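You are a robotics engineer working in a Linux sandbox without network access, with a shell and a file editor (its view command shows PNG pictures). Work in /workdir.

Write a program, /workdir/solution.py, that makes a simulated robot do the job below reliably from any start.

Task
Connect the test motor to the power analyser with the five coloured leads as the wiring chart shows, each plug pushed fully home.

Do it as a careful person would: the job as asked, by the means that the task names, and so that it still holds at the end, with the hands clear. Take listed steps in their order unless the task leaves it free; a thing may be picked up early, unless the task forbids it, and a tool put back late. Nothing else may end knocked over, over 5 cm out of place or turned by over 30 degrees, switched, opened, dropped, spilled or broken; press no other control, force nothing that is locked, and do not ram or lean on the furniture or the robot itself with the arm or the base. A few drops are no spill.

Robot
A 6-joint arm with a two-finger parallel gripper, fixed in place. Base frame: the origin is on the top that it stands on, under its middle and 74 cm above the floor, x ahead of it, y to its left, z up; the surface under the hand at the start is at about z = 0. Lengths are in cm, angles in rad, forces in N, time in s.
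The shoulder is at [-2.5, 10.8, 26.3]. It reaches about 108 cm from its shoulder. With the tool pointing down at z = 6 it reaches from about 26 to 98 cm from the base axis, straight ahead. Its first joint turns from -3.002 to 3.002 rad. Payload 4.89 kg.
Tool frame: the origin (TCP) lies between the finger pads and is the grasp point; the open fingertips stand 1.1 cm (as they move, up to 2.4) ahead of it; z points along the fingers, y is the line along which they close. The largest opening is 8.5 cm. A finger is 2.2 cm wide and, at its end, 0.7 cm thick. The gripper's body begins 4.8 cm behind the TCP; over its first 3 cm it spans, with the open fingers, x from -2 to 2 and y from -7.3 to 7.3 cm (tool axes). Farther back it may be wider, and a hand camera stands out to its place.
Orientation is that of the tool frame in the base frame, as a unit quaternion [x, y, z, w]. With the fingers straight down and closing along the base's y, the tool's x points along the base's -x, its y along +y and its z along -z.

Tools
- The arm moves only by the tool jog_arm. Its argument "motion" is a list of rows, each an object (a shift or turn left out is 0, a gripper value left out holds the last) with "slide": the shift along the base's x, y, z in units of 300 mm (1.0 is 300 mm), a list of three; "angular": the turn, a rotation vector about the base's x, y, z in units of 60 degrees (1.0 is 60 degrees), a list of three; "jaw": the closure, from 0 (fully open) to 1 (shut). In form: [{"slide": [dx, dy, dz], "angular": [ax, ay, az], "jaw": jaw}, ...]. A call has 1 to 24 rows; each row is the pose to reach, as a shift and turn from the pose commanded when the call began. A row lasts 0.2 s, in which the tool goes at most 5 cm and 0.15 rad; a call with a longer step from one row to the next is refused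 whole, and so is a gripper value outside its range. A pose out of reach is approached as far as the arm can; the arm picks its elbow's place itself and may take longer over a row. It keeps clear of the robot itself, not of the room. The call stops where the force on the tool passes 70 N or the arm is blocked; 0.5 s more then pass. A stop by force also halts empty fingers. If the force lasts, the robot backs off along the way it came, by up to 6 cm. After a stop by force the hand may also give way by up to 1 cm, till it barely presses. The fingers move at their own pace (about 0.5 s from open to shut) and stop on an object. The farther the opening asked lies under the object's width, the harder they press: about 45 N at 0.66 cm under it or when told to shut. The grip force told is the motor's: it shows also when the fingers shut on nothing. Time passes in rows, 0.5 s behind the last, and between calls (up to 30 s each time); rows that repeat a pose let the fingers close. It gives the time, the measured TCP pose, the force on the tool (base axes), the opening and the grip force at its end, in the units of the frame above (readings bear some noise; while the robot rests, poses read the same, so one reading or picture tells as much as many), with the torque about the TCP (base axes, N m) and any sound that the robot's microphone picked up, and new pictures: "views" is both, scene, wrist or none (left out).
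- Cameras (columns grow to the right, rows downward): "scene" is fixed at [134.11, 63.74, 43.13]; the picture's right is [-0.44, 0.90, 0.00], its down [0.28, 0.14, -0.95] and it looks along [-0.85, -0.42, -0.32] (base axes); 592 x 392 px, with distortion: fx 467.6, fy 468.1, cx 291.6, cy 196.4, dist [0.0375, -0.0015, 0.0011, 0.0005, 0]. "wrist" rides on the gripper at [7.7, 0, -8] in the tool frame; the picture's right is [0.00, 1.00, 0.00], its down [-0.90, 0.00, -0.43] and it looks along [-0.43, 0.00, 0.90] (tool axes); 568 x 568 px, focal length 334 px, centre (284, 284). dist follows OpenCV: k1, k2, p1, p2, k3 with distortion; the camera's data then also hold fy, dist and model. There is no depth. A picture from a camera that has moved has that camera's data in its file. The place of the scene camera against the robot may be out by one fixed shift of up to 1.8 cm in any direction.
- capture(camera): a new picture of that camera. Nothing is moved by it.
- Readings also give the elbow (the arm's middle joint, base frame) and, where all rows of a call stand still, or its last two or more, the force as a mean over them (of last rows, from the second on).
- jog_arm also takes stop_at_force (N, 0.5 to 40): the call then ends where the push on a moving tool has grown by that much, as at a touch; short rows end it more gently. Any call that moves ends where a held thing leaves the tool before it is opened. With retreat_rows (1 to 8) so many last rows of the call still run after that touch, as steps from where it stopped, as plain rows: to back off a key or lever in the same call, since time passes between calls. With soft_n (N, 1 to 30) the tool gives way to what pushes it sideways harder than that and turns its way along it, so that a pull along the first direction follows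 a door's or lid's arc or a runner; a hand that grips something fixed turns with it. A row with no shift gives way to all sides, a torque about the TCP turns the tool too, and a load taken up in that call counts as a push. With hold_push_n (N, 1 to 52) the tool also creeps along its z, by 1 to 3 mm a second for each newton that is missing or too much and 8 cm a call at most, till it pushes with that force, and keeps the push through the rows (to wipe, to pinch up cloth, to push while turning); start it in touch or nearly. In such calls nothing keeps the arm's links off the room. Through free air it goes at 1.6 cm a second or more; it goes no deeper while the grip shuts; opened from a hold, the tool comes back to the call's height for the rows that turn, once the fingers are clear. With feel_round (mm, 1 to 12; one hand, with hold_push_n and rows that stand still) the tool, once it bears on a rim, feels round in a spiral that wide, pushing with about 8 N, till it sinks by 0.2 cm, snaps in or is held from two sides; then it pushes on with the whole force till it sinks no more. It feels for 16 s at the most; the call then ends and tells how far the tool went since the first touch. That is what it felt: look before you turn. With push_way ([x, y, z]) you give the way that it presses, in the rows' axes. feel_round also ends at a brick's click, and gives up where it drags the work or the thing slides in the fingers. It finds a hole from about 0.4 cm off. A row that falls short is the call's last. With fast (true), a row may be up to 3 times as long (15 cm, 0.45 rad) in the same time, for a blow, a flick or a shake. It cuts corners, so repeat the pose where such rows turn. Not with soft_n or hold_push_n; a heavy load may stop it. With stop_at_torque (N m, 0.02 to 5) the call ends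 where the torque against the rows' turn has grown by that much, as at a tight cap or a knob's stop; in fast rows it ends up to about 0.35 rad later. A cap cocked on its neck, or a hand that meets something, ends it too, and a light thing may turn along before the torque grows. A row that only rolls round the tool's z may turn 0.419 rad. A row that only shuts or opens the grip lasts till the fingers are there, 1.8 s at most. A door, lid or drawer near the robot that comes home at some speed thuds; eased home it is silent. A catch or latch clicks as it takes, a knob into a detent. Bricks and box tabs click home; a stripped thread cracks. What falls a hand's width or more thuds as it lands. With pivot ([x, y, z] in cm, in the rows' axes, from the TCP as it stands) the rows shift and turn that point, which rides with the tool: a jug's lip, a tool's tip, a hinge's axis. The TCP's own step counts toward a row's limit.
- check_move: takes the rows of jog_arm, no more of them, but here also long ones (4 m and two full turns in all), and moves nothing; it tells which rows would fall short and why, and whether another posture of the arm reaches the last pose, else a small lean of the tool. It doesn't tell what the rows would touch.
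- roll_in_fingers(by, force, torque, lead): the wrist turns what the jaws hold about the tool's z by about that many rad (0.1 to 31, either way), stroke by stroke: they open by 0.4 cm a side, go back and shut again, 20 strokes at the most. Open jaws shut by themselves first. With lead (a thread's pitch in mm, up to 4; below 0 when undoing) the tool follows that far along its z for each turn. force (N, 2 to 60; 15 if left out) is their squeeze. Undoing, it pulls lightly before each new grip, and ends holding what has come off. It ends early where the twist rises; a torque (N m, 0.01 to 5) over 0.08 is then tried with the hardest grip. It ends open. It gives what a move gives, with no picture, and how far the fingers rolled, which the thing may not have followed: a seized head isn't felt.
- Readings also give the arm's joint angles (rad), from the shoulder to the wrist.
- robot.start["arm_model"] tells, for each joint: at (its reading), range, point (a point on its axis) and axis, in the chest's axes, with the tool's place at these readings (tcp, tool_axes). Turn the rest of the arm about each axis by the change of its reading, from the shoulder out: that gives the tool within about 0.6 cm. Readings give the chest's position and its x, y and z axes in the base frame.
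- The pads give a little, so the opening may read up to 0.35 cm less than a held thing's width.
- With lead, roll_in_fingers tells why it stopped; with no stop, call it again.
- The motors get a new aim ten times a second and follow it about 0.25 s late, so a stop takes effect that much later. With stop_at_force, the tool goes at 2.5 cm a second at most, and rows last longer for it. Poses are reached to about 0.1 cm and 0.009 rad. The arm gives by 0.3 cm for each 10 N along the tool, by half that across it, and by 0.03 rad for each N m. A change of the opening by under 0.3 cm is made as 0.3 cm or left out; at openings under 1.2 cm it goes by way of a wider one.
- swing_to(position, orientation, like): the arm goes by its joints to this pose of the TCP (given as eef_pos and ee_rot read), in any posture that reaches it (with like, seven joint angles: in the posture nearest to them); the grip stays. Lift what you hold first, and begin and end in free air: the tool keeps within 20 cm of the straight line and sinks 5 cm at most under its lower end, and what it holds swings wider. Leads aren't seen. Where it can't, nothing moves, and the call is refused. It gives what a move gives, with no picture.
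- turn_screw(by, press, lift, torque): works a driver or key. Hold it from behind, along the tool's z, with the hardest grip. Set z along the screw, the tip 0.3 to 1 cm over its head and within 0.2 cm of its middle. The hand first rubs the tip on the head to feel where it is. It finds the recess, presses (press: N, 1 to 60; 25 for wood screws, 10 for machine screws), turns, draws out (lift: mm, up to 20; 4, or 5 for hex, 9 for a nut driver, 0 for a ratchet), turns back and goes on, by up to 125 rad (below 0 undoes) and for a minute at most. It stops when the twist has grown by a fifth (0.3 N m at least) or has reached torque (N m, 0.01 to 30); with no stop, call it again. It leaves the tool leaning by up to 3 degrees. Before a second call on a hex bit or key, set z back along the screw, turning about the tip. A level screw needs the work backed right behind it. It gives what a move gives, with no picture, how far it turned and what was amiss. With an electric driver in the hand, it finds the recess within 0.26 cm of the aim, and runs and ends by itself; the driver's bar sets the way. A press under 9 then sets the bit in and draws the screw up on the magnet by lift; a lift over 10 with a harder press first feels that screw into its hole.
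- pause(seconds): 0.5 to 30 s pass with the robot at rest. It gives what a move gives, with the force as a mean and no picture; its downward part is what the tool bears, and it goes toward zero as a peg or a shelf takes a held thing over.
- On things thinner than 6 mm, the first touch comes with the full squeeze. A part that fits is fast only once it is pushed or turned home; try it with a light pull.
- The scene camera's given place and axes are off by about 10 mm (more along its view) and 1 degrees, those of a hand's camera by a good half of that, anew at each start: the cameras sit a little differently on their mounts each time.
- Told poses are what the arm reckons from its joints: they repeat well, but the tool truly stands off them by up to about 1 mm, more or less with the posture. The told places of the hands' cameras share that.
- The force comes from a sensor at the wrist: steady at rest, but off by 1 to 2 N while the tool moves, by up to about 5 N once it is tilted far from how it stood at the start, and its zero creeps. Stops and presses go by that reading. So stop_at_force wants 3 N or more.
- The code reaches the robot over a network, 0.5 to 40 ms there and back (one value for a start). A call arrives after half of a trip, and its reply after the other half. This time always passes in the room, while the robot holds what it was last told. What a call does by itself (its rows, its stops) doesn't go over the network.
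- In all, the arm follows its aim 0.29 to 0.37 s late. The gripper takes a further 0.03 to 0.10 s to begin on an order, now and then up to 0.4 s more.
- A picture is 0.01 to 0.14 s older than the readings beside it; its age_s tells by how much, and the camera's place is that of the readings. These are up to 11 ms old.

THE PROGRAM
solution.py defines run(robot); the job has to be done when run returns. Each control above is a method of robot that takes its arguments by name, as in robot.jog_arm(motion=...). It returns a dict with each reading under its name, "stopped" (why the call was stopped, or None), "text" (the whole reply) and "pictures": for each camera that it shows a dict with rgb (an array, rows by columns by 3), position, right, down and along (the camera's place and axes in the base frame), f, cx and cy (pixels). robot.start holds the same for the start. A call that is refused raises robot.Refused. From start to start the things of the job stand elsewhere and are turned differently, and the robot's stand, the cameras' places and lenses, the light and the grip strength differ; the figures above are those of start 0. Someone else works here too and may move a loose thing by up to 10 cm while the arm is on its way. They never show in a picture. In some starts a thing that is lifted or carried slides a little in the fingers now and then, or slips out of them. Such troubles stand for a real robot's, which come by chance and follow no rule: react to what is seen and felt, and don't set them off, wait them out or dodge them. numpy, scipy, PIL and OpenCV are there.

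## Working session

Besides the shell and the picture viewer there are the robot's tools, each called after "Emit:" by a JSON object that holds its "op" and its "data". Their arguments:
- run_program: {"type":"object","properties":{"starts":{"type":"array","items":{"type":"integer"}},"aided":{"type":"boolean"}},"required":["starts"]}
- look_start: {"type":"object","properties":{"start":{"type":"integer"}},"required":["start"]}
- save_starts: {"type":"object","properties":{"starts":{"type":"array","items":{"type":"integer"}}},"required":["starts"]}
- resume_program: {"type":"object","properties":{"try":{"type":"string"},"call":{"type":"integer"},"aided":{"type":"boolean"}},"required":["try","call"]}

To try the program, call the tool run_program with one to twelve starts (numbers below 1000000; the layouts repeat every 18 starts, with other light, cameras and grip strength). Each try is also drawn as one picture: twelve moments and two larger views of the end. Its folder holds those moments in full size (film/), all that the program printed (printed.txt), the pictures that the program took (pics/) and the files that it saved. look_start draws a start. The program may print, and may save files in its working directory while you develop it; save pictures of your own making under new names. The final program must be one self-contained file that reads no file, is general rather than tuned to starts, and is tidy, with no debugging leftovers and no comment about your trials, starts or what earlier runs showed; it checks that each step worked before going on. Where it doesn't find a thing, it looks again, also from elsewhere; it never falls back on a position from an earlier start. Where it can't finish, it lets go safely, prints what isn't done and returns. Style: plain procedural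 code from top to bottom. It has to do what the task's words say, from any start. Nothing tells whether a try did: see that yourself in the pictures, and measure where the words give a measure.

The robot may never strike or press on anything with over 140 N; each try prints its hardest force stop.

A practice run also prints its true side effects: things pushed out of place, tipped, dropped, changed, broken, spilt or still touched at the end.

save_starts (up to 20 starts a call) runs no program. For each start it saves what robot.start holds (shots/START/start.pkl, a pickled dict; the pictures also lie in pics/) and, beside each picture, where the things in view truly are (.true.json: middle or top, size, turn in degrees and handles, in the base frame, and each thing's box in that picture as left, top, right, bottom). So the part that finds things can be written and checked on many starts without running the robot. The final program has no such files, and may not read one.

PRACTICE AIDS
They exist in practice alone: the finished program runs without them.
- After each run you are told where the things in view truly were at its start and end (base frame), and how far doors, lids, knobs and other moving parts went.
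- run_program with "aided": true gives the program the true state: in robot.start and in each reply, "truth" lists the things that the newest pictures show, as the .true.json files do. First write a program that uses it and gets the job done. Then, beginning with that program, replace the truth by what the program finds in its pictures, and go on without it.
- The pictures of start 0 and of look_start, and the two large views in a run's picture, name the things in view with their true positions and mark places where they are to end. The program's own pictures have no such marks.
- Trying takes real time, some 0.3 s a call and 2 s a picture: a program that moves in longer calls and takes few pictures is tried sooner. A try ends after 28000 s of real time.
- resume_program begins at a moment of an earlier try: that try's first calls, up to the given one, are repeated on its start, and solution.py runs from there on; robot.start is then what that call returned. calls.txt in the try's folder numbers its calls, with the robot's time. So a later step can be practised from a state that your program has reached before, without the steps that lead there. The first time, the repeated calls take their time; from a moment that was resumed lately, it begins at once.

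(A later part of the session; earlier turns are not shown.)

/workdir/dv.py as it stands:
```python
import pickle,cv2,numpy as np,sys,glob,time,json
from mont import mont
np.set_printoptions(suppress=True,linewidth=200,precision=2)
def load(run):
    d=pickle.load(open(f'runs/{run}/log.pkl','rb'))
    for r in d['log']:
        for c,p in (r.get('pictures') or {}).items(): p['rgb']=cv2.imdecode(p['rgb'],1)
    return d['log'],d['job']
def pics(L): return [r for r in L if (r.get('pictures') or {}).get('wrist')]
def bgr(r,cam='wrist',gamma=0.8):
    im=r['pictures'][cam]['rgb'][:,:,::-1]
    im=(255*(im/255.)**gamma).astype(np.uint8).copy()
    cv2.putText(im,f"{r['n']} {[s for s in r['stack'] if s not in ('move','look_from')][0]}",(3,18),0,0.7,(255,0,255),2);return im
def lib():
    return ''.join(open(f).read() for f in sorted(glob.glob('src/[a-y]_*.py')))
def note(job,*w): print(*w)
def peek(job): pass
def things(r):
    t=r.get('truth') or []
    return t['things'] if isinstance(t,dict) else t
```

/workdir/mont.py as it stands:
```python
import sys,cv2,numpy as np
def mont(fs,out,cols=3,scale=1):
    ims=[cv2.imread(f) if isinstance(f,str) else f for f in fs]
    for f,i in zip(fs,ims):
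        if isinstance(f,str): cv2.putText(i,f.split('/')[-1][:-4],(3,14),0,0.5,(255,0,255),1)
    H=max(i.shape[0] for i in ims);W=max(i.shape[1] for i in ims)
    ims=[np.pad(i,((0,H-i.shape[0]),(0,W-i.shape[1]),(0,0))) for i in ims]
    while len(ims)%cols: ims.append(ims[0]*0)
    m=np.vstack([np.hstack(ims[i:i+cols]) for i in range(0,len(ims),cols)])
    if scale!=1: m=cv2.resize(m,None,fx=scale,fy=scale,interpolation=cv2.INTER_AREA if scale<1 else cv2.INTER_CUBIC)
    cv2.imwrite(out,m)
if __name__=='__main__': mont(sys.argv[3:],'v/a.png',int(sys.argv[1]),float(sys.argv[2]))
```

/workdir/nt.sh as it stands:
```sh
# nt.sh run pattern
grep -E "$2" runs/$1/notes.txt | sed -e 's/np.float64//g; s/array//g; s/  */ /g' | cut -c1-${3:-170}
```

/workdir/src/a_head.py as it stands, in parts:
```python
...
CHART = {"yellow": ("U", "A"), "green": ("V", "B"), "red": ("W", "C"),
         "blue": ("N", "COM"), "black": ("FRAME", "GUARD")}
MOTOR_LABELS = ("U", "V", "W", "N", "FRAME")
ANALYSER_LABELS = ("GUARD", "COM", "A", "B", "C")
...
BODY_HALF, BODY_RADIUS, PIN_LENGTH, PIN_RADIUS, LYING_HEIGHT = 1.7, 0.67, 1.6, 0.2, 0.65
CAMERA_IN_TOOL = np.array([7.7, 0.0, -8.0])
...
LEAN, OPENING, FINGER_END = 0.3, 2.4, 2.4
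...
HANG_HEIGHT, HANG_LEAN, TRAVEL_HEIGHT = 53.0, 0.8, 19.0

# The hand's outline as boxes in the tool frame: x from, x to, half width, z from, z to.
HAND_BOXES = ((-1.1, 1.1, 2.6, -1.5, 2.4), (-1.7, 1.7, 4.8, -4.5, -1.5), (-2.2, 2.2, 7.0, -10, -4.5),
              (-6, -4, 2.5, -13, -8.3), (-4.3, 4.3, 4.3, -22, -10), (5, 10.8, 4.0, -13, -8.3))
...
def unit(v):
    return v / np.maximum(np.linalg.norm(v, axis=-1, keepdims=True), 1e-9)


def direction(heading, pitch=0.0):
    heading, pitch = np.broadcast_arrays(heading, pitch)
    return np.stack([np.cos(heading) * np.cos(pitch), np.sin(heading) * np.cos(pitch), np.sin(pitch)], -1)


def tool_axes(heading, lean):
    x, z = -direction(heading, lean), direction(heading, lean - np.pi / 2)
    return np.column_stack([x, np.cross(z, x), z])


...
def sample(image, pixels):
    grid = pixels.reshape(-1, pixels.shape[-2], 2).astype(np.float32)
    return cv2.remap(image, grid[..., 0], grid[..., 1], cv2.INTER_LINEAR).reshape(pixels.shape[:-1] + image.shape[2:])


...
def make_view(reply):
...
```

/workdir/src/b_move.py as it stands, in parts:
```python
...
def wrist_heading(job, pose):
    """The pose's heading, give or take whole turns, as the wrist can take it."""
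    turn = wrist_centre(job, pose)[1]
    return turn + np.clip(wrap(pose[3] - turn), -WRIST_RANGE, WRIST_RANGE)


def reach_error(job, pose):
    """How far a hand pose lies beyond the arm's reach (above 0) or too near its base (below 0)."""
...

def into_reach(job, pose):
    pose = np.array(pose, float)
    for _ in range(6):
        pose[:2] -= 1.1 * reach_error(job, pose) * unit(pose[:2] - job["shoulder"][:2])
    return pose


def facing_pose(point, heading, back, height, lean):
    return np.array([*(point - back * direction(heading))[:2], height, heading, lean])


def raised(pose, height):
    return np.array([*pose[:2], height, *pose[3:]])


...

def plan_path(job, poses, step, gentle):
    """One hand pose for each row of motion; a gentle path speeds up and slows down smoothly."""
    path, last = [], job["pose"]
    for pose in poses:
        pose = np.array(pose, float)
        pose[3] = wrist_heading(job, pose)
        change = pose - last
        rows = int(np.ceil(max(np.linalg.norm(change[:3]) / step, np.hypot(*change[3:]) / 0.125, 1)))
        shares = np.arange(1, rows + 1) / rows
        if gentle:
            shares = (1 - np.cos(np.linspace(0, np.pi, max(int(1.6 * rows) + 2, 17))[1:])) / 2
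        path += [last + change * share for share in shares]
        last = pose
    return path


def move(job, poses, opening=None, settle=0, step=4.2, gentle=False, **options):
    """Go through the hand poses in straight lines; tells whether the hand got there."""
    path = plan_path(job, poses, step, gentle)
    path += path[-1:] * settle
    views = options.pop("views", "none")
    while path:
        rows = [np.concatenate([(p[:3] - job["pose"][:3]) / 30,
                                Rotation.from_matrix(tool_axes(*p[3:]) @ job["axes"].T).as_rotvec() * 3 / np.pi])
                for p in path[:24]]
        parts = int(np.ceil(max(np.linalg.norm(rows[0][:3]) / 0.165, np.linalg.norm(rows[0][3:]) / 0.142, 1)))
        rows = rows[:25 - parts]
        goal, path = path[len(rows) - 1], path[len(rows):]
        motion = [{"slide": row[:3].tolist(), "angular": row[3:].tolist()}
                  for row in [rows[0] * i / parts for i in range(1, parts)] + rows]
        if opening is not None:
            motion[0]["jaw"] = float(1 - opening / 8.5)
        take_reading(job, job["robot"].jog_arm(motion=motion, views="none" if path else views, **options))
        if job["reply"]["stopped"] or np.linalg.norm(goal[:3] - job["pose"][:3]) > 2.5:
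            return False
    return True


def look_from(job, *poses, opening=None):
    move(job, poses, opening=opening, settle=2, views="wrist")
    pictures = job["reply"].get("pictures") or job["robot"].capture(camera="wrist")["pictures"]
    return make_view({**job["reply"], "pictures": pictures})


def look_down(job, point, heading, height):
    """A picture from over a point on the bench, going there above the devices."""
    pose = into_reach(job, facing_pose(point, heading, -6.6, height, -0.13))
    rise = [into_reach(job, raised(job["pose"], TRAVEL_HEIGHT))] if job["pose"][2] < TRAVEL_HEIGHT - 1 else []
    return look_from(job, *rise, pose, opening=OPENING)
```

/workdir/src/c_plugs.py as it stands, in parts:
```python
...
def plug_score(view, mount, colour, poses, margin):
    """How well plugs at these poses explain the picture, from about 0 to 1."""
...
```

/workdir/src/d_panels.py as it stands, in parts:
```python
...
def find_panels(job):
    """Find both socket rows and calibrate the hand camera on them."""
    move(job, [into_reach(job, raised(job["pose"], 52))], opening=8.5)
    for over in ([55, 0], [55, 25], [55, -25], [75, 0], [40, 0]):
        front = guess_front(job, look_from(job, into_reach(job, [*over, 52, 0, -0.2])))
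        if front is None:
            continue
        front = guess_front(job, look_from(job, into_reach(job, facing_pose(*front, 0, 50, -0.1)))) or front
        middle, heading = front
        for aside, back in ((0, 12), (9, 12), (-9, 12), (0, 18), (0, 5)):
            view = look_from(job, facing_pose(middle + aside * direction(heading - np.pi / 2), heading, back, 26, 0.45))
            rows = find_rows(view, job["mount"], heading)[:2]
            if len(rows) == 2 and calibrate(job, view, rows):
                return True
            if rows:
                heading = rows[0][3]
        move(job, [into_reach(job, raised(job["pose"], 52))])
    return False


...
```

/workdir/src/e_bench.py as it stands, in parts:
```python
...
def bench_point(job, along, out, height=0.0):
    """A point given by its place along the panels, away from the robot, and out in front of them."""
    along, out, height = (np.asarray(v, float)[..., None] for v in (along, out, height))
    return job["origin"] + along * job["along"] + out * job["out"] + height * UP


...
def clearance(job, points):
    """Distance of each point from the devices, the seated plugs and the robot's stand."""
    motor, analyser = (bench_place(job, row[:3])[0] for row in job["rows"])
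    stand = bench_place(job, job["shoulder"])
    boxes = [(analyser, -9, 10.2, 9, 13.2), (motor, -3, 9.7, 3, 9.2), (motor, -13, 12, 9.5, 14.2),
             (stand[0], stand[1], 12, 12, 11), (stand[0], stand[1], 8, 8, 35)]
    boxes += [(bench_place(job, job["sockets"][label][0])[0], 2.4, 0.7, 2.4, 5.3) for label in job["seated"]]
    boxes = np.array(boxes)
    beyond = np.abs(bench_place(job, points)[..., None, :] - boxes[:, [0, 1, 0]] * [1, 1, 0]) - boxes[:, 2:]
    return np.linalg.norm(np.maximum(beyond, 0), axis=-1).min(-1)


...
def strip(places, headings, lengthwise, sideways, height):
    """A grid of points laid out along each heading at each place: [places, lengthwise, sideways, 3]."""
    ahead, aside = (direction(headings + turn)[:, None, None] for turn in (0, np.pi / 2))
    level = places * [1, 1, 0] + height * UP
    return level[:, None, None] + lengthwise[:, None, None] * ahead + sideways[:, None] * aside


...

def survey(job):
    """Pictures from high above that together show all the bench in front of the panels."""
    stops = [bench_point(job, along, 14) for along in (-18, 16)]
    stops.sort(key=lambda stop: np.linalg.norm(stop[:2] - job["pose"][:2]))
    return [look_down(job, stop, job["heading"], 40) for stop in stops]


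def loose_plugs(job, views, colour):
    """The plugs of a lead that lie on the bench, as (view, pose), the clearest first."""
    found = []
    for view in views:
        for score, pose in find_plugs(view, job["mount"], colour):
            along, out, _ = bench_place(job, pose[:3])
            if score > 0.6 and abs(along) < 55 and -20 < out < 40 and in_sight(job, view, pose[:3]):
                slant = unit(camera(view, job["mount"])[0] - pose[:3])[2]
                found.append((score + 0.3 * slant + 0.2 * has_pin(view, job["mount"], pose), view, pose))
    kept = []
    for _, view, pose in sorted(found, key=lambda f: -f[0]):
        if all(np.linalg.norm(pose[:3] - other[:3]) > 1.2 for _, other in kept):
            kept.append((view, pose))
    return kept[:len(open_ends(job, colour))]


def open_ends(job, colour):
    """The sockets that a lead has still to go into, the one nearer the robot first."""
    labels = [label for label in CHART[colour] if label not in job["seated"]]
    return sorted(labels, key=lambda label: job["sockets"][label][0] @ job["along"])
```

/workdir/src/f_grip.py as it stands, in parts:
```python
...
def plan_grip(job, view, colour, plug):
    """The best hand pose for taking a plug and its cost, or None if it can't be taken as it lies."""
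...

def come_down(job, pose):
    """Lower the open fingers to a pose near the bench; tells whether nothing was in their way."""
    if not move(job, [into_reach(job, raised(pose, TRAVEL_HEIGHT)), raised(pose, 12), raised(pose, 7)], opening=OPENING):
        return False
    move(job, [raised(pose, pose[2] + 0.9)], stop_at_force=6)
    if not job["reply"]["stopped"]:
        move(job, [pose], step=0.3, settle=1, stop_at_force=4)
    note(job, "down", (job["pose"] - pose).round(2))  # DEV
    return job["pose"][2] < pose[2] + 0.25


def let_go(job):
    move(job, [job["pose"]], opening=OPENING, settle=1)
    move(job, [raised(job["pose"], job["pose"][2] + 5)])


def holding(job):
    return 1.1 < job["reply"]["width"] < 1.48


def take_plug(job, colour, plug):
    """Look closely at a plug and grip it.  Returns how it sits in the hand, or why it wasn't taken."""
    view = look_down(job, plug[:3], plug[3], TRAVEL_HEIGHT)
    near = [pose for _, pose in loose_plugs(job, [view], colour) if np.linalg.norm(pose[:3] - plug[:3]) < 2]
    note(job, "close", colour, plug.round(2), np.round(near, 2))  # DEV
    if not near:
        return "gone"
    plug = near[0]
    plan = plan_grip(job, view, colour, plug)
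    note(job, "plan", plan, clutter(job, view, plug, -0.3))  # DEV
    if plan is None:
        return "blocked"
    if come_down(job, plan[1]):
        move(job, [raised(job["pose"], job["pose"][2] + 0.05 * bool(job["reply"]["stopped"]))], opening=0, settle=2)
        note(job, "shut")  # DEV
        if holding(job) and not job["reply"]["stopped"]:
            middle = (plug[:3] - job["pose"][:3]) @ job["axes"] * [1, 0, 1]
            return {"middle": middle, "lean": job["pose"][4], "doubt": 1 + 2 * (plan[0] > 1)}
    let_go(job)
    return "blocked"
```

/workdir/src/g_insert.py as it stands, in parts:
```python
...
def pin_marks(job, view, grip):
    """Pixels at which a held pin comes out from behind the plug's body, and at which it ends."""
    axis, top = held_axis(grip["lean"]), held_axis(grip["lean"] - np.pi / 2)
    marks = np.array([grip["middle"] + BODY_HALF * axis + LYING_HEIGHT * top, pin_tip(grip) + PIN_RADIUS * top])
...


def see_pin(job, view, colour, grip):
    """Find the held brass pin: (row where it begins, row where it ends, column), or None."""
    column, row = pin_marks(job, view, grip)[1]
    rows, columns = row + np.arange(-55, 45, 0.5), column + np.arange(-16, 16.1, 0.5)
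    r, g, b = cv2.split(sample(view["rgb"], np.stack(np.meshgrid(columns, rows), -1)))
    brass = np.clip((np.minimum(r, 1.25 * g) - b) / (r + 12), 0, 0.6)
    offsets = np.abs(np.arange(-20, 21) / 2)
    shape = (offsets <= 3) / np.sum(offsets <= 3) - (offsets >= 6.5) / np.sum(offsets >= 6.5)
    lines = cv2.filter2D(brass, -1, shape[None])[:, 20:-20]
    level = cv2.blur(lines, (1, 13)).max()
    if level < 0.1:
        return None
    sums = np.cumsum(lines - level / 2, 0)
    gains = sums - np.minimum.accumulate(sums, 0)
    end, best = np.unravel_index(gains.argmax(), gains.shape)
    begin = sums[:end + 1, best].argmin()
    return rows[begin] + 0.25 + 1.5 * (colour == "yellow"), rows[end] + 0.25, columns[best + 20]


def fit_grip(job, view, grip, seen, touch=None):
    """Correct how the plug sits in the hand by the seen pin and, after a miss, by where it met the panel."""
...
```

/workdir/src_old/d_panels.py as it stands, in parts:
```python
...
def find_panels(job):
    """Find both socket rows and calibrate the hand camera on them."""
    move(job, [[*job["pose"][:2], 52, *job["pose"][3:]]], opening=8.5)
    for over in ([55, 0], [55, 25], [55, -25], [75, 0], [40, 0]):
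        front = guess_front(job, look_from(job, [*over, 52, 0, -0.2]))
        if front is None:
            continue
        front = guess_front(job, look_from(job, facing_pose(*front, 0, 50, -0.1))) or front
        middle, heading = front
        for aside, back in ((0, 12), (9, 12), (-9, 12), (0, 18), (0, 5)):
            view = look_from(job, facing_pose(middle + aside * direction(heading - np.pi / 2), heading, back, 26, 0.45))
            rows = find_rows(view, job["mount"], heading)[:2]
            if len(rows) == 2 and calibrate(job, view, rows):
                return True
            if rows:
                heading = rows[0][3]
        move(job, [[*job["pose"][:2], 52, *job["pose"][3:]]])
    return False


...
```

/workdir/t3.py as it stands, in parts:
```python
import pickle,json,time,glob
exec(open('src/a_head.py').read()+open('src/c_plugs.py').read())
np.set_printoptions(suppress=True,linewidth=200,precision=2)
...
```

View /workdir/v/a.png

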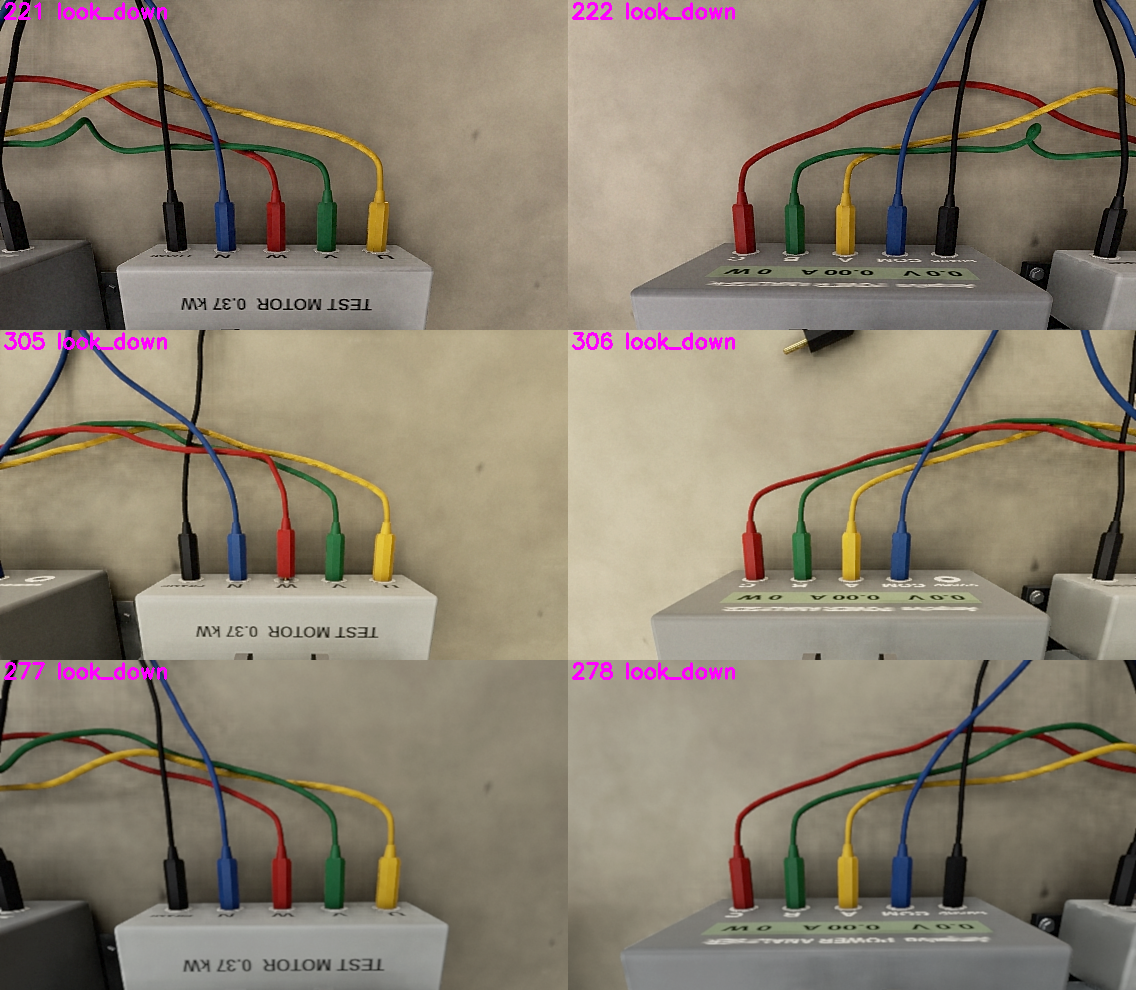

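```bash
cd /workdir && cat > t8.py <<'E'
from dv import *
exec(lib())
for run in sorted(d.split('/')[1] for d in glob.glob('runs/008*')):
    L,J=load(run);P=pics(L)[-4:-2];job=J
    for r,labels in zip(P,(MOTOR_LABELS,ANALYSER_LABELS)):
        v=make_view(r);o=[]
        for l in labels:
            colour=[c for c in CHART if l in CHART[c]][0];s,h=job['sockets'][l]
            start=np.array([*(s-BODY_HALF*direction(h)),h,0])
            gaps=np.arange(-0.4,1.6,0.02)
            poses=start-gaps[:,None]*[*direction(h),0,0]
            sc=plug_score(v,job['mount'],colour,poses,0.15)
            T=[x for x in things(r) if x['name']==colour+' plug'];t=min(T,key=lambda x:np.linalg.norm(x['centre']-s)) if T else None
            w=np.maximum(sc-sc.max()+0.04,0)
            o.append(f"{l}:{(w@gaps)/w.sum():.2f}/{sc.max():.2f}({(s-t['centre'])@direction(h)-1.2:.1f})" if t else l)
        print(run,*o)
E
python3 t8.py; for s in 0 5 7 9 15 17; do echo $s $(grep -E '\] in ' runs/008_start$s/notes.txt | awk '{printf "%s%s ", $4, ($0 ~ /force|push/ ? "S":"")}'); done
```

```text
008_start0 U:-0.03/0.97(-0.0) V:-0.03/0.95(-0.0) W:-0.03/0.98(-0.0) N:-0.04/0.97(-0.0) FRAME:-0.04/0.98(-0.0)
008_start0 GUARD:-0.00/0.96(-0.0) COM:-0.00/0.98(-0.0) A:0.01/0.98(-0.0) B:0.01/0.95(-0.0) C:-0.00/0.98(-0.0)
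008_start15 U:-0.02/0.93(0.0) V:-0.02/0.93(0.0) W:-0.00/0.91(0.0) N:-0.01/0.91(-0.0) FRAME:-0.05/0.94(-0.0)
008_start15 GUARD:-0.02/0.94(-0.0) COM:-0.01/0.96(-0.0) A:-0.01/0.96(-0.0) B:0.00/0.92(-0.0) C:0.00/0.94(-0.0)
008_start17 U:0.02/0.92(0.0) V:0.02/0.89(-0.0) W:0.02/0.93(-0.0) N:0.02/0.87(-0.0) FRAME:-0.05/0.92(-0.0)
008_start17 GUARD:0.00/0.89(-0.0) COM:0.02/0.95(-0.0) A:0.03/0.95(-0.0) B:0.03/0.92(-0.0) C:0.03/0.91(-0.0)
008_start5 U:0.02/0.91(-0.1) V:0.03/0.91(-0.1) W:0.04/0.92(-0.1) N:0.05/0.87(-0.1) FRAME:0.59/0.00(11.6)
008_start5 GUARD:0.59/0.00(11.6) COM:-0.02/0.89(-0.1) A:-0.01/0.92(-0.1) B:-0.00/0.88(-0.1) C:-0.02/0.90(-0.1)
008_start7 U:0.02/0.93(-0.0) V:0.02/0.92(-0.0) W:0.01/0.93(-0.1) N:0.59/0.00(-2.2) FRAME:0.59/0.00(-0.1)
008_start7 GUARD:0.00/0.83(-0.1) COM:0.59/0.00(-5.2) A:-0.01/0.86(-0.1) B:0.01/0.85(-0.1) C:-0.02/0.89(-0.1)
008_start9 U:0.00/0.92(-0.0) V:0.01/0.93(-0.0) W:0.25/0.99(0.2) N:-0.01/0.94(-0.1) FRAME:-0.03/0.92(-0.1)
008_start9 GUARD:0.59/0.00(-0.1) COM:0.02/0.95(-0.1) A:0.03/0.92(-0.1) B:0.02/0.94(-0.1) C:0.01/0.92(-0.1)
0 0.78 0.74 0.74 0.75 0.72 0.67 0.75 0.7 0.84 0.72
5 0.85 0.72 0.82 0.78 0.74 0.75 0.79 0.74
7 0.8 0.78 0.72 0.76 -1.0S -1.06S -1.22S 0.79 0.76 0.84
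9 0.56 -0.58S 0.05S 0.28S 0.7 0.7 0.78 0.7 0.77 0.74 0.68 0.58 -0.29S -0.08S -0.03S 0.75 0.69
15 0.74 0.71 0.82 0.74 0.74 0.74 0.72 0.7 0.73 0.77
17 0.74 0.8 0.77 0.75 0.79 0.81 0.77 0.79 0.67 0.68
```

```bash
cd /workdir && sh nt.sh 008_start5 'ROUND|arrived|\] in |set down|drag|\] plan' 150 | sed -e "s/\['.*'\]//" | head -70
```

```text
[14 t38] ROUND red [59.91 19.67 0.65 5.05 0. ] [] | [75.5 19.5 40. ] [-0. 0. 1.] 2.43 
[15 t41] plan (np.float32(0.0), ([59.66, 20.62, 2.7 , 5.06, 0.3 ])) 0.0 | [62.1 13.5 19. ] [-0. -0. 0.] 2.43 
[25 t80] arrived True | [39.3 19.9 10.5] [-0. 0. -1.] 1.29 
[29 t85] in 0.85 | [39.3 15.5 6.6] [ 2. 4. -2.] 1.29 
[36 t97] ROUND red [59.14 32.24 0.65 6.11 0. ]  | [75.6 19.5 40. ] [-0. 0. 0.] 2.4 
[37 t101] plan (np.float32(0.0), ([58.21, 32.49, 2.7 , 6.1 , 0.3 ])) 0.0 | [65.6 31.1 19. ] [-0. 0. 1.] 2.4 
[42 t121] arrived True | [72.5 19.9 10.5] [-1. 0. -1.] 1.29 
[46 t125] in 0.72 | [72.5 15.6 6.7] [-1. 6. -1.] 1.29 
[53 t137] ROUND yellow [40.92 23.2 0.65 4.71 0. ]  | [41.5 19.4 39.9] [ 0. 0. -0.] 2.4 
[54 t140] plan (np.float32(0.0), ([40.84, 24.16, 2.7 , 4.72, 0.3 ])) 0.0 | [40.9 16.6 19.1] [-0. 0. 0.] 2.4 
[64 t179] arrived True | [46.5 19.8 10.5] [-0. -0. -1.] 1.29 
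[68 t184] in 0.82 | [46.5 15.4 6.7] [-1. 4. -2.] 1.29 
[75 t195] ROUND yellow [63.36 33.99 0.65 6.11 0. ]  | [75.5 19.5 40. ] [-0. 0. 0.] 2.4 
[76 t200] plan (np.float32(0.0), ([62.38, 34.26, 2.7 , 6.12, 0.3 ])) 0.0 | [69.8 32.8 19. ] [-0. -0. 0.] 2.4 
[81 t220] arrived True | [79.7 19.8 10.5] [-1. 0. -1.] 1.29 
[85 t225] in 0.78 | [79.6 15.5 6.6] [ 0. 3. -1.] 1.29 
[93 t238] ROUND green [89.44 21.18 0.65 4.97 0. ]  | [41.5 19.4 40. ] [ 0. 0. -0.] 2.4 
[94 t242] plan (np.float32(0.0), ([89.3 , 22.05, 2.7 , 4.96, 0.3 ])) 0.0 | [91.1 14.8 19. ] [-0. -0. 0.] 2.4 
[104 t281] arrived True | [43. 19.8 10.6] [-0. 0. -1.] 1.29 
[108 t285] in 0.74 | [42.9 15.4 6.7] [-4. 4. -0.] 1.29 
[115 t297] ROUND green [64.7 31.3 0.65 6.14 0. ]  | [75.5 19.4 40. ] [-0. 0. -0.] 2.4 
[116 t301] plan (np.float32(0.0), ([63.78, 31.53, 2.7 , 6.15, 0.3 ])) 0.0 | [71.2 30.4 19. ] [-0. 0. 0.] 2.4 
[121 t320] arrived True | [76.1 19.8 10.5] [-1. -0. -2.] 1.29 
[125 t324] in 0.75 | [76.1 15.5 6.6] [ 1. 3. -2.] 1.29 
[133 t337] ROUND blue [30.07 16.94 0.65 4.82 0. ]  | [41.5 19.5 39.9] [-0. -0. -0.] 2.4 
[134 t340] plan (np.float32(0.0), ([29.99, 17.89, 2.7 , 4.82, 0.3 ])) 0.0 | [34.2 11.8 19. ] [-0. 0. 0.] 2.4 
[139 t362] arrived False | [32. 24.8 36. ] [ 0. -1. -4.] 1.29 
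[141 t376] set down [34. 25.1 3.1 -1.6 0.3] | [34. 25.1 3.1] [-0. -0. -1.] 1.29 
[145 t384] ROUND blue [34.39 23.6 0.65 4.94 0. ]  | [75.5 19.5 39.9] [-1. -0. -0.] 2.4 
[146 t387] plan (np.float32(0.0), ([34.16, 24.52, 2.7 , 4.95, 0.3 ])) 0.0 | [35.8 17.2 19. ] [0. 0. 0.] 2.4 
[151 t411] arrived False | [35.8 26.4 41.1] [ 0. -2. -5.] 1.29 
[153 t427] set down [38.7 29.1 3.1 -1.6 0.3] | [38.8 29.1 3. ] [-1. -0. -2.] 1.29 
[157 t435] ROUND blue [38.99 27.75 0.65 4.87 0. ]  | [75.5 19.5 40. ] [-1. 0. -0.] 2.4 
[158 t438] plan (np.float32(0.0), ([38.81, 28.7 , 2.7 , 4.89, 0.3 ])) 0.0 | [40. 21.2 19. ] [ 0. 0. -1.] 2.4 
[168 t477] arrived True | [50.1 19.8 10.6] [-0. 0. -2.] 1.29 
[172 t482] in 0.79 | [50.1 15.5 6.6] [-2. 5. -3.] 1.29 
[179 t493] ROUND blue [63.71 33.75 0.65 0.44 0. ]  | [75.5 19.5 40. ] [-1. -0. -1.] 2.4 
[180 t498] plan (np.float32(0.0), ([62.79, 33.52, 2.7 , 0.43, 0.3 ])) 0.0 | [69.7 36.6 19. ] [-1. 0. -0.] 2.4 
[185 t516] arrived True | [68.9 19.8 10.5] [-1. -0. -2.] 1.32 
[189 t520] in 0.74 | [68.9 15.6 6.6] [-2. 4. -2.] 1.29 
[196 t532] ROUND black None  | [41.4 19.5 40. ] [ 0. 0. -0.] 2.4 
[196 t532] drag black 15 [60.46 27.04 0.25 2.09] | [41.4 19.5 40. ] [ 0. 0. -0.] 2.4 
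[201 t542] drag to [66.5 30.1 0. ] [66.5 30.1 2.4 5.4 0. ] | [61.6 25.8 2.4] [-0. 0. -0.] 0.24 
[206 t552] ROUND black None  | [41.5 19.5 40. ] [ 0. 0. -1.] 2.37 
[206 t552] drag black 17 [57.43 27.02 0.25 0.87] | [41.5 19.5 40. ] [ 0. 0. -1.] 2.37 
[215 t570] ROUND black None  | [41.5 19.5 40. ] [-0. 0. -0.] 2.37 
[215 t570] drag black 13 [60.4 26.5 0.25 2.09] | [41.5 19.5 40. ] [-0. 0. -0.] 2.37 
[224 t589] ROUND black None  | [41.5 19.5 40. ] [ 0. -0. -0.] 2.37 
[224 t589] drag black 15 [55.95 25.26 0.25 0.87] | [41.5 19.5 40. ] [ 0. -0. -0.] 2.37 
[227 t597] ROUND black None  | [75.5 19.5 40. ] [-0. 0. -0.] 2.37 
[227 t597] drag black 14 [70.76 24.85 0.25 1.05] | [75.5 19.5 40. ] [-0. 0. -0.] 2.37 
[236 t615] ROUND black None  | [41.5 19.5 40. ] [ 0. 0. -1.] 2.37 
[236 t615] drag black 13 [57.21 27.07 0.25 1.05] | [41.5 19.5 40. ] [ 0. 0. -1.] 2.37 
[245 t633] ROUND black None  | [41.5 19.4 39.9] [ 0. -0. -1.] 2.37 
[245 t633] drag black 15 [56.13 25.26 0.25 0.87] | [41.5 19.4 39.9] [ 0. -0. -1.] 2.37 
[254 t651] ROUND black None  | [41.5 19.5 40. ] [ 0. 0. -0.] 2.37 
[254 t651] drag black 13 [72.76 27.26 0.25 1.05] | [41.5 19.5 40. ] [ 0. 0. -0.] 2.37 
[263 t669] ROUND black None  | [41.5 19.6 40. ] [ 0. 0. -1.] 2.4 
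[263 t669] drag black 12 [75.64 22.37 0.25 1.05] | [41.5 19.6 40. ] [ 0. 0. -1.] 2.4 
[272 t688] ROUND black None  | [41.5 19.5 40. ] [ 0. 0. -0.] 2.37 
[272 t688] drag black 14 [60.41 26.49 0.25 2.09] | [41.5 19.5 40. ] [ 0. 0. -0.] 2.37 
[281 t707] ROUND black None  | [41.6 19.5 40. ] [ 0. 0. -1.] 2.37 
[281 t707] drag black 14 [77.42 24.67 0.25 1.05] | [41.6 19.5 40. ] [ 0. 0. -1.] 2.37 
[290 t725] ROUND black None  | [41.5 19.4 40. ] [ 0. 0. -0.] 2.37 
[290 t725] drag black 15 [77.5 24.89 0.25 1.05] | [41.5 19.4 40. ] [ 0. 0. -0.] 2.37 
[299 t744] ROUND black None  | [41.5 19.5 40. ] [ 0. 0. -1.] 2.37 
[299 t744] drag black 14 [71.48 24.53 0.25 1.05] | [41.5 19.5 40. ] [ 0. 0. -1.] 2.37 
[308 t762] ROUND black None  | [41.5 19.6 39.9] [ 0. 0. -1.] 2.37 
[308 t762] drag black 15 [73.15 27.11 0.25 1.05] | [41.5 19.6 39.9] [ 0. 0. -1.] 2.37 
```

```bash
cd /workdir && cp -r src src_008 && python3 - <<'E'
import re
def sub(f,a,b):
    s=open(f).read(); assert s.count(a)==1,(f,a,s.count(a)); open(f,'w').write(s.replace(a,b))
def func(f,name,new):
    s=open(f).read(); m=re.search(r'^def '+name+r'\(.*?(?=^def |^# ---|\Z)',s,re.S|re.M); assert m,name
    tail=re.search(r'\n*\Z',m.group(0)).group(0)
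    open(f,'w').write(s[:m.start()]+new.strip('\n')+tail+s[m.end():])
open('ed.py','w').write('''import re
def sub(f,a,b):
    f='src/'+f;s=open(f).read(); assert s.count(a)==1,(f,a,s.count(a)); open(f,'w').write(s.replace(a,b))
def func(f,name,new):
    f='src/'+f;s=open(f).read(); m=re.search(r'^def '+name+r'\\(.*?(?=^def |^# ---|\\Z)',s,re.S|re.M); assert m,name
    tail=re.search(r'\\n*\\Z',m.group(0)).group(0)
    open(f,'w').write(s[:m.start()]+new.strip('\\n')+(tail if new.strip() else '')+s[m.end():])
''')
E
python3 - <<'E'
from ed import *
func('b_move.py','into_reach','''
def into_reach(job, pose):
    pose = np.array(pose, float)
    for _ in range(6):
        error = reach_error(job, pose)
        if error == 0:
            break
        pose[:2] -= 1.1 * error * unit(pose[:2] - job["shoulder"][:2])
    return pose
''')
func('b_move.py','plan_path','''
def plan_path(job, poses, step, gentle):
    """One hand pose for each row of motion, all in reach; a gentle path speeds up and slows down smoothly."""
    path, last = [], job["pose"]
    for pose in poses:
        pose = np.array(pose, float)
        pose[3] = wrist_heading(job, into_reach(job, pose))
        line = np.array([last] + [into_reach(job, last + (pose - last) * share) for share in np.arange(1, 13) / 12])
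        slides, turns = (np.linalg.norm(np.diff(part, axis=0), axis=1) for part in (line[:, :3], line[:, 3:]))
        effort = np.cumsum([0, *np.maximum(slides / step, turns / 0.125) + 1e-6])
        rows = int(np.ceil(effort[-1]))
        shares = np.arange(1, rows + 1) / rows
        if gentle:
            shares = (1 - np.cos(np.linspace(0, np.pi, max(int(1.6 * rows) + 2, 17))[1:])) / 2
        path += list(np.column_stack([np.interp(shares * effort[-1], effort, column) for column in line.T]))
        last = line[-1]
    return path
''')
func('b_move.py','look_down','''
def look_down(job, point, heading, height):
    """A picture of a point on the bench from as steeply as the arm can see it, going there above the devices."""
    poses = []
    for lean in (-0.13, 0.05, 0.2, 0.35, 0.5):
        lens = tool_axes(0, lean) @ CAMERA_IN_TOOL
        poses.append(facing_pose(point, heading, lens[0] + (height + lens[2]) * np.tan(lean + 0.13), height, lean))
    pose = min(poses, key=lambda pose: max(abs(reach_error(job, pose)), 6) + pose[4])
    rise = [raised(job["pose"], TRAVEL_HEIGHT)] if job["pose"][2] < TRAVEL_HEIGHT - 1 else []
    return look_from(job, *rise, pose, opening=OPENING)
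''')
sub('b_move.py','"""Go through the hand poses in straight lines; tells whether the hand got there."""','"""Go through the hand poses, straight as far as the reach allows; tells whether the hand got there."""')
sub('d_panels.py','move(job, [into_reach(job, raised(job["pose"], 52))], opening=8.5)','move(job, [raised(job["pose"], 52)], opening=8.5)')
sub('d_panels.py','look_from(job, into_reach(job, [*over, 52, 0, -0.2]))','look_from(job, [*over, 52, 0, -0.2])')
sub('d_panels.py','look_from(job, into_reach(job, facing_pose(*front, 0, 50, -0.1)))','look_from(job, facing_pose(*front, 0, 50, -0.1))')
sub('d_panels.py','        move(job, [into_reach(job, raised(job["pose"], 52))])','        move(job, [raised(job["pose"], 52)])')

sub('e_bench.py','(motor, -13, 12, 9.5, 14.2),\n','(motor, -13, 12, 9.5, 14.2), (0, -10, 6, 10, 2),\n')
func('e_bench.py','survey','''
def survey(job):
    """Pictures from high above that together show all the bench in front of the panels, after a setback from elsewhere."""
    stops = [bench_point(job, along, out) for along, out in SURVEYS[sum(job["setbacks"].values()) % len(SURVEYS)]]
    if np.linalg.norm(stops[-1] - job["pose"][:3]) < np.linalg.norm(stops[0] - job["pose"][:3]):
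        stops.reverse()
    return [look_down(job, stop, job["heading"], 40) for stop in stops]
''')
sub('a_head.py','\n# The hand\'s outline','''
# Sets of places from which to look over the bench: along the panels, and out in front of them.
SURVEYS = (((-18, 14), (16, 14)), ((-28, 12), (-2, 12), (24, 12)), ((-24, 18), (2, 8), (22, 18)))

# The hand's outline''')

func('f_grip.py','come_down','''
def come_down(job, pose):
    """Lower the open fingers to a pose for gripping; tells whether nothing was in their way."""
    if not move(job, [raised(pose, TRAVEL_HEIGHT), raised(pose, 12), raised(pose, pose[2] + 4.3)], opening=OPENING):
        return False
    if move(job, [raised(pose, pose[2] + 0.9)], stop_at_force=6):
        move(job, [pose], step=0.3, settle=1, stop_at_force=4)
    note(job, "down", (job["pose"] - pose).round(2))  # DEV
    return job["pose"][2] < pose[2] + 0.25


def grasp(job, pose):
    """Come down to a pose and shut the fingers; tells whether they could."""
    if not come_down(job, pose):
        return False
    shut = move(job, [raised(job["pose"], job["pose"][2] + 0.05 * bool(job["reply"]["stopped"]))], opening=0, settle=2)
    note(job, "shut", shut)  # DEV
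    return shut
''')
func('f_grip.py','take_plug','''
def take_plug(job, colour, plug):
    """Look closely at a plug and grip it.  Returns how it sits in the hand, or None."""
    view = look_down(job, plug[:3], plug[3], TRAVEL_HEIGHT)
    near = [pose for _, pose in loose_plugs(job, [view], colour) if np.linalg.norm(pose[:3] - plug[:3]) < 2]
    plan = plan_grip(job, view, colour, near[0]) if near else None
    note(job, "close", colour, plug.round(2), np.round(near, 2), plan)  # DEV
    if plan is None:
        return None
    if grasp(job, plan[1]) and holding(job):
        middle = (near[0][:3] - job["pose"][:3]) @ job["axes"] * [1, 0, 1]
        return {"middle": middle, "lean": job["pose"][4], "doubt": 1 + 2 * (plan[0] > 1)}
    let_go(job)
    return None
''')
sub('e_bench.py','    return kept[:len(open_ends(job, colour))]','    return kept[:2]')

func('g_insert.py','see_pin','''
def see_pin(job, view, colour, grip):
    """Find the held brass pin: (row where it begins, row where it ends, column), or None."""
    column, row = pin_marks(job, view, grip)[1]
    rows, columns = row + np.arange(-55, 45, 0.5), column + np.arange(-16, 16.1, 0.5)
    r, g, b = cv2.split(sample(view["rgb"], np.stack(np.meshgrid(columns, rows), -1)))
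    brass = np.clip((np.minimum(r, 1.25 * g) - b) / (r + 12), 0, 0.6)
    offsets = np.arange(-20, 21) / 2
    middle, left, right = (cv2.filter2D(brass, -1, (part / part.sum())[None])[:, 20:-20]
                           for part in (np.abs(offsets) <= 3, offsets <= -6.5, offsets >= 6.5))
    lines = middle - np.maximum(left, right)
    level = cv2.blur(lines, (1, 13)).max()
    if level < 0.1:
        return None
    sums = np.cumsum(lines - level / 2, 0)
    gains = sums - np.minimum.accumulate(sums, 0)
    end, best = np.unravel_index(gains.argmax(), gains.shape)
    begin = sums[:end + 1, best].argmin()
    return rows[begin] + 0.25 + 1.5 * (colour == "yellow"), rows[end] + 0.25, columns[best + 20]
''')
E
python3 ev_pin.py '008*'
```

```text
yellow 18 median [-0.26 -1.    0.25] mad [2.29 2.96 1.11] len -0.67 1.14
green 12 median [-2.29 -2.    0.5 ] mad [1.44 1.85 0.74] len 0.32 0.78
red 17 median [-1.33 -1.75  0.  ] mad [0.33 0.74 0.74] len -0.42 0.33
blue 15 median [-0.83 -2.25  0.  ] mad [0.74 1.48 1.48] len -1.19 1.12
black 8 median [-2.41 -1.    1.  ] mad [3.12 4.44 0.37] len 0.9 1.12
```

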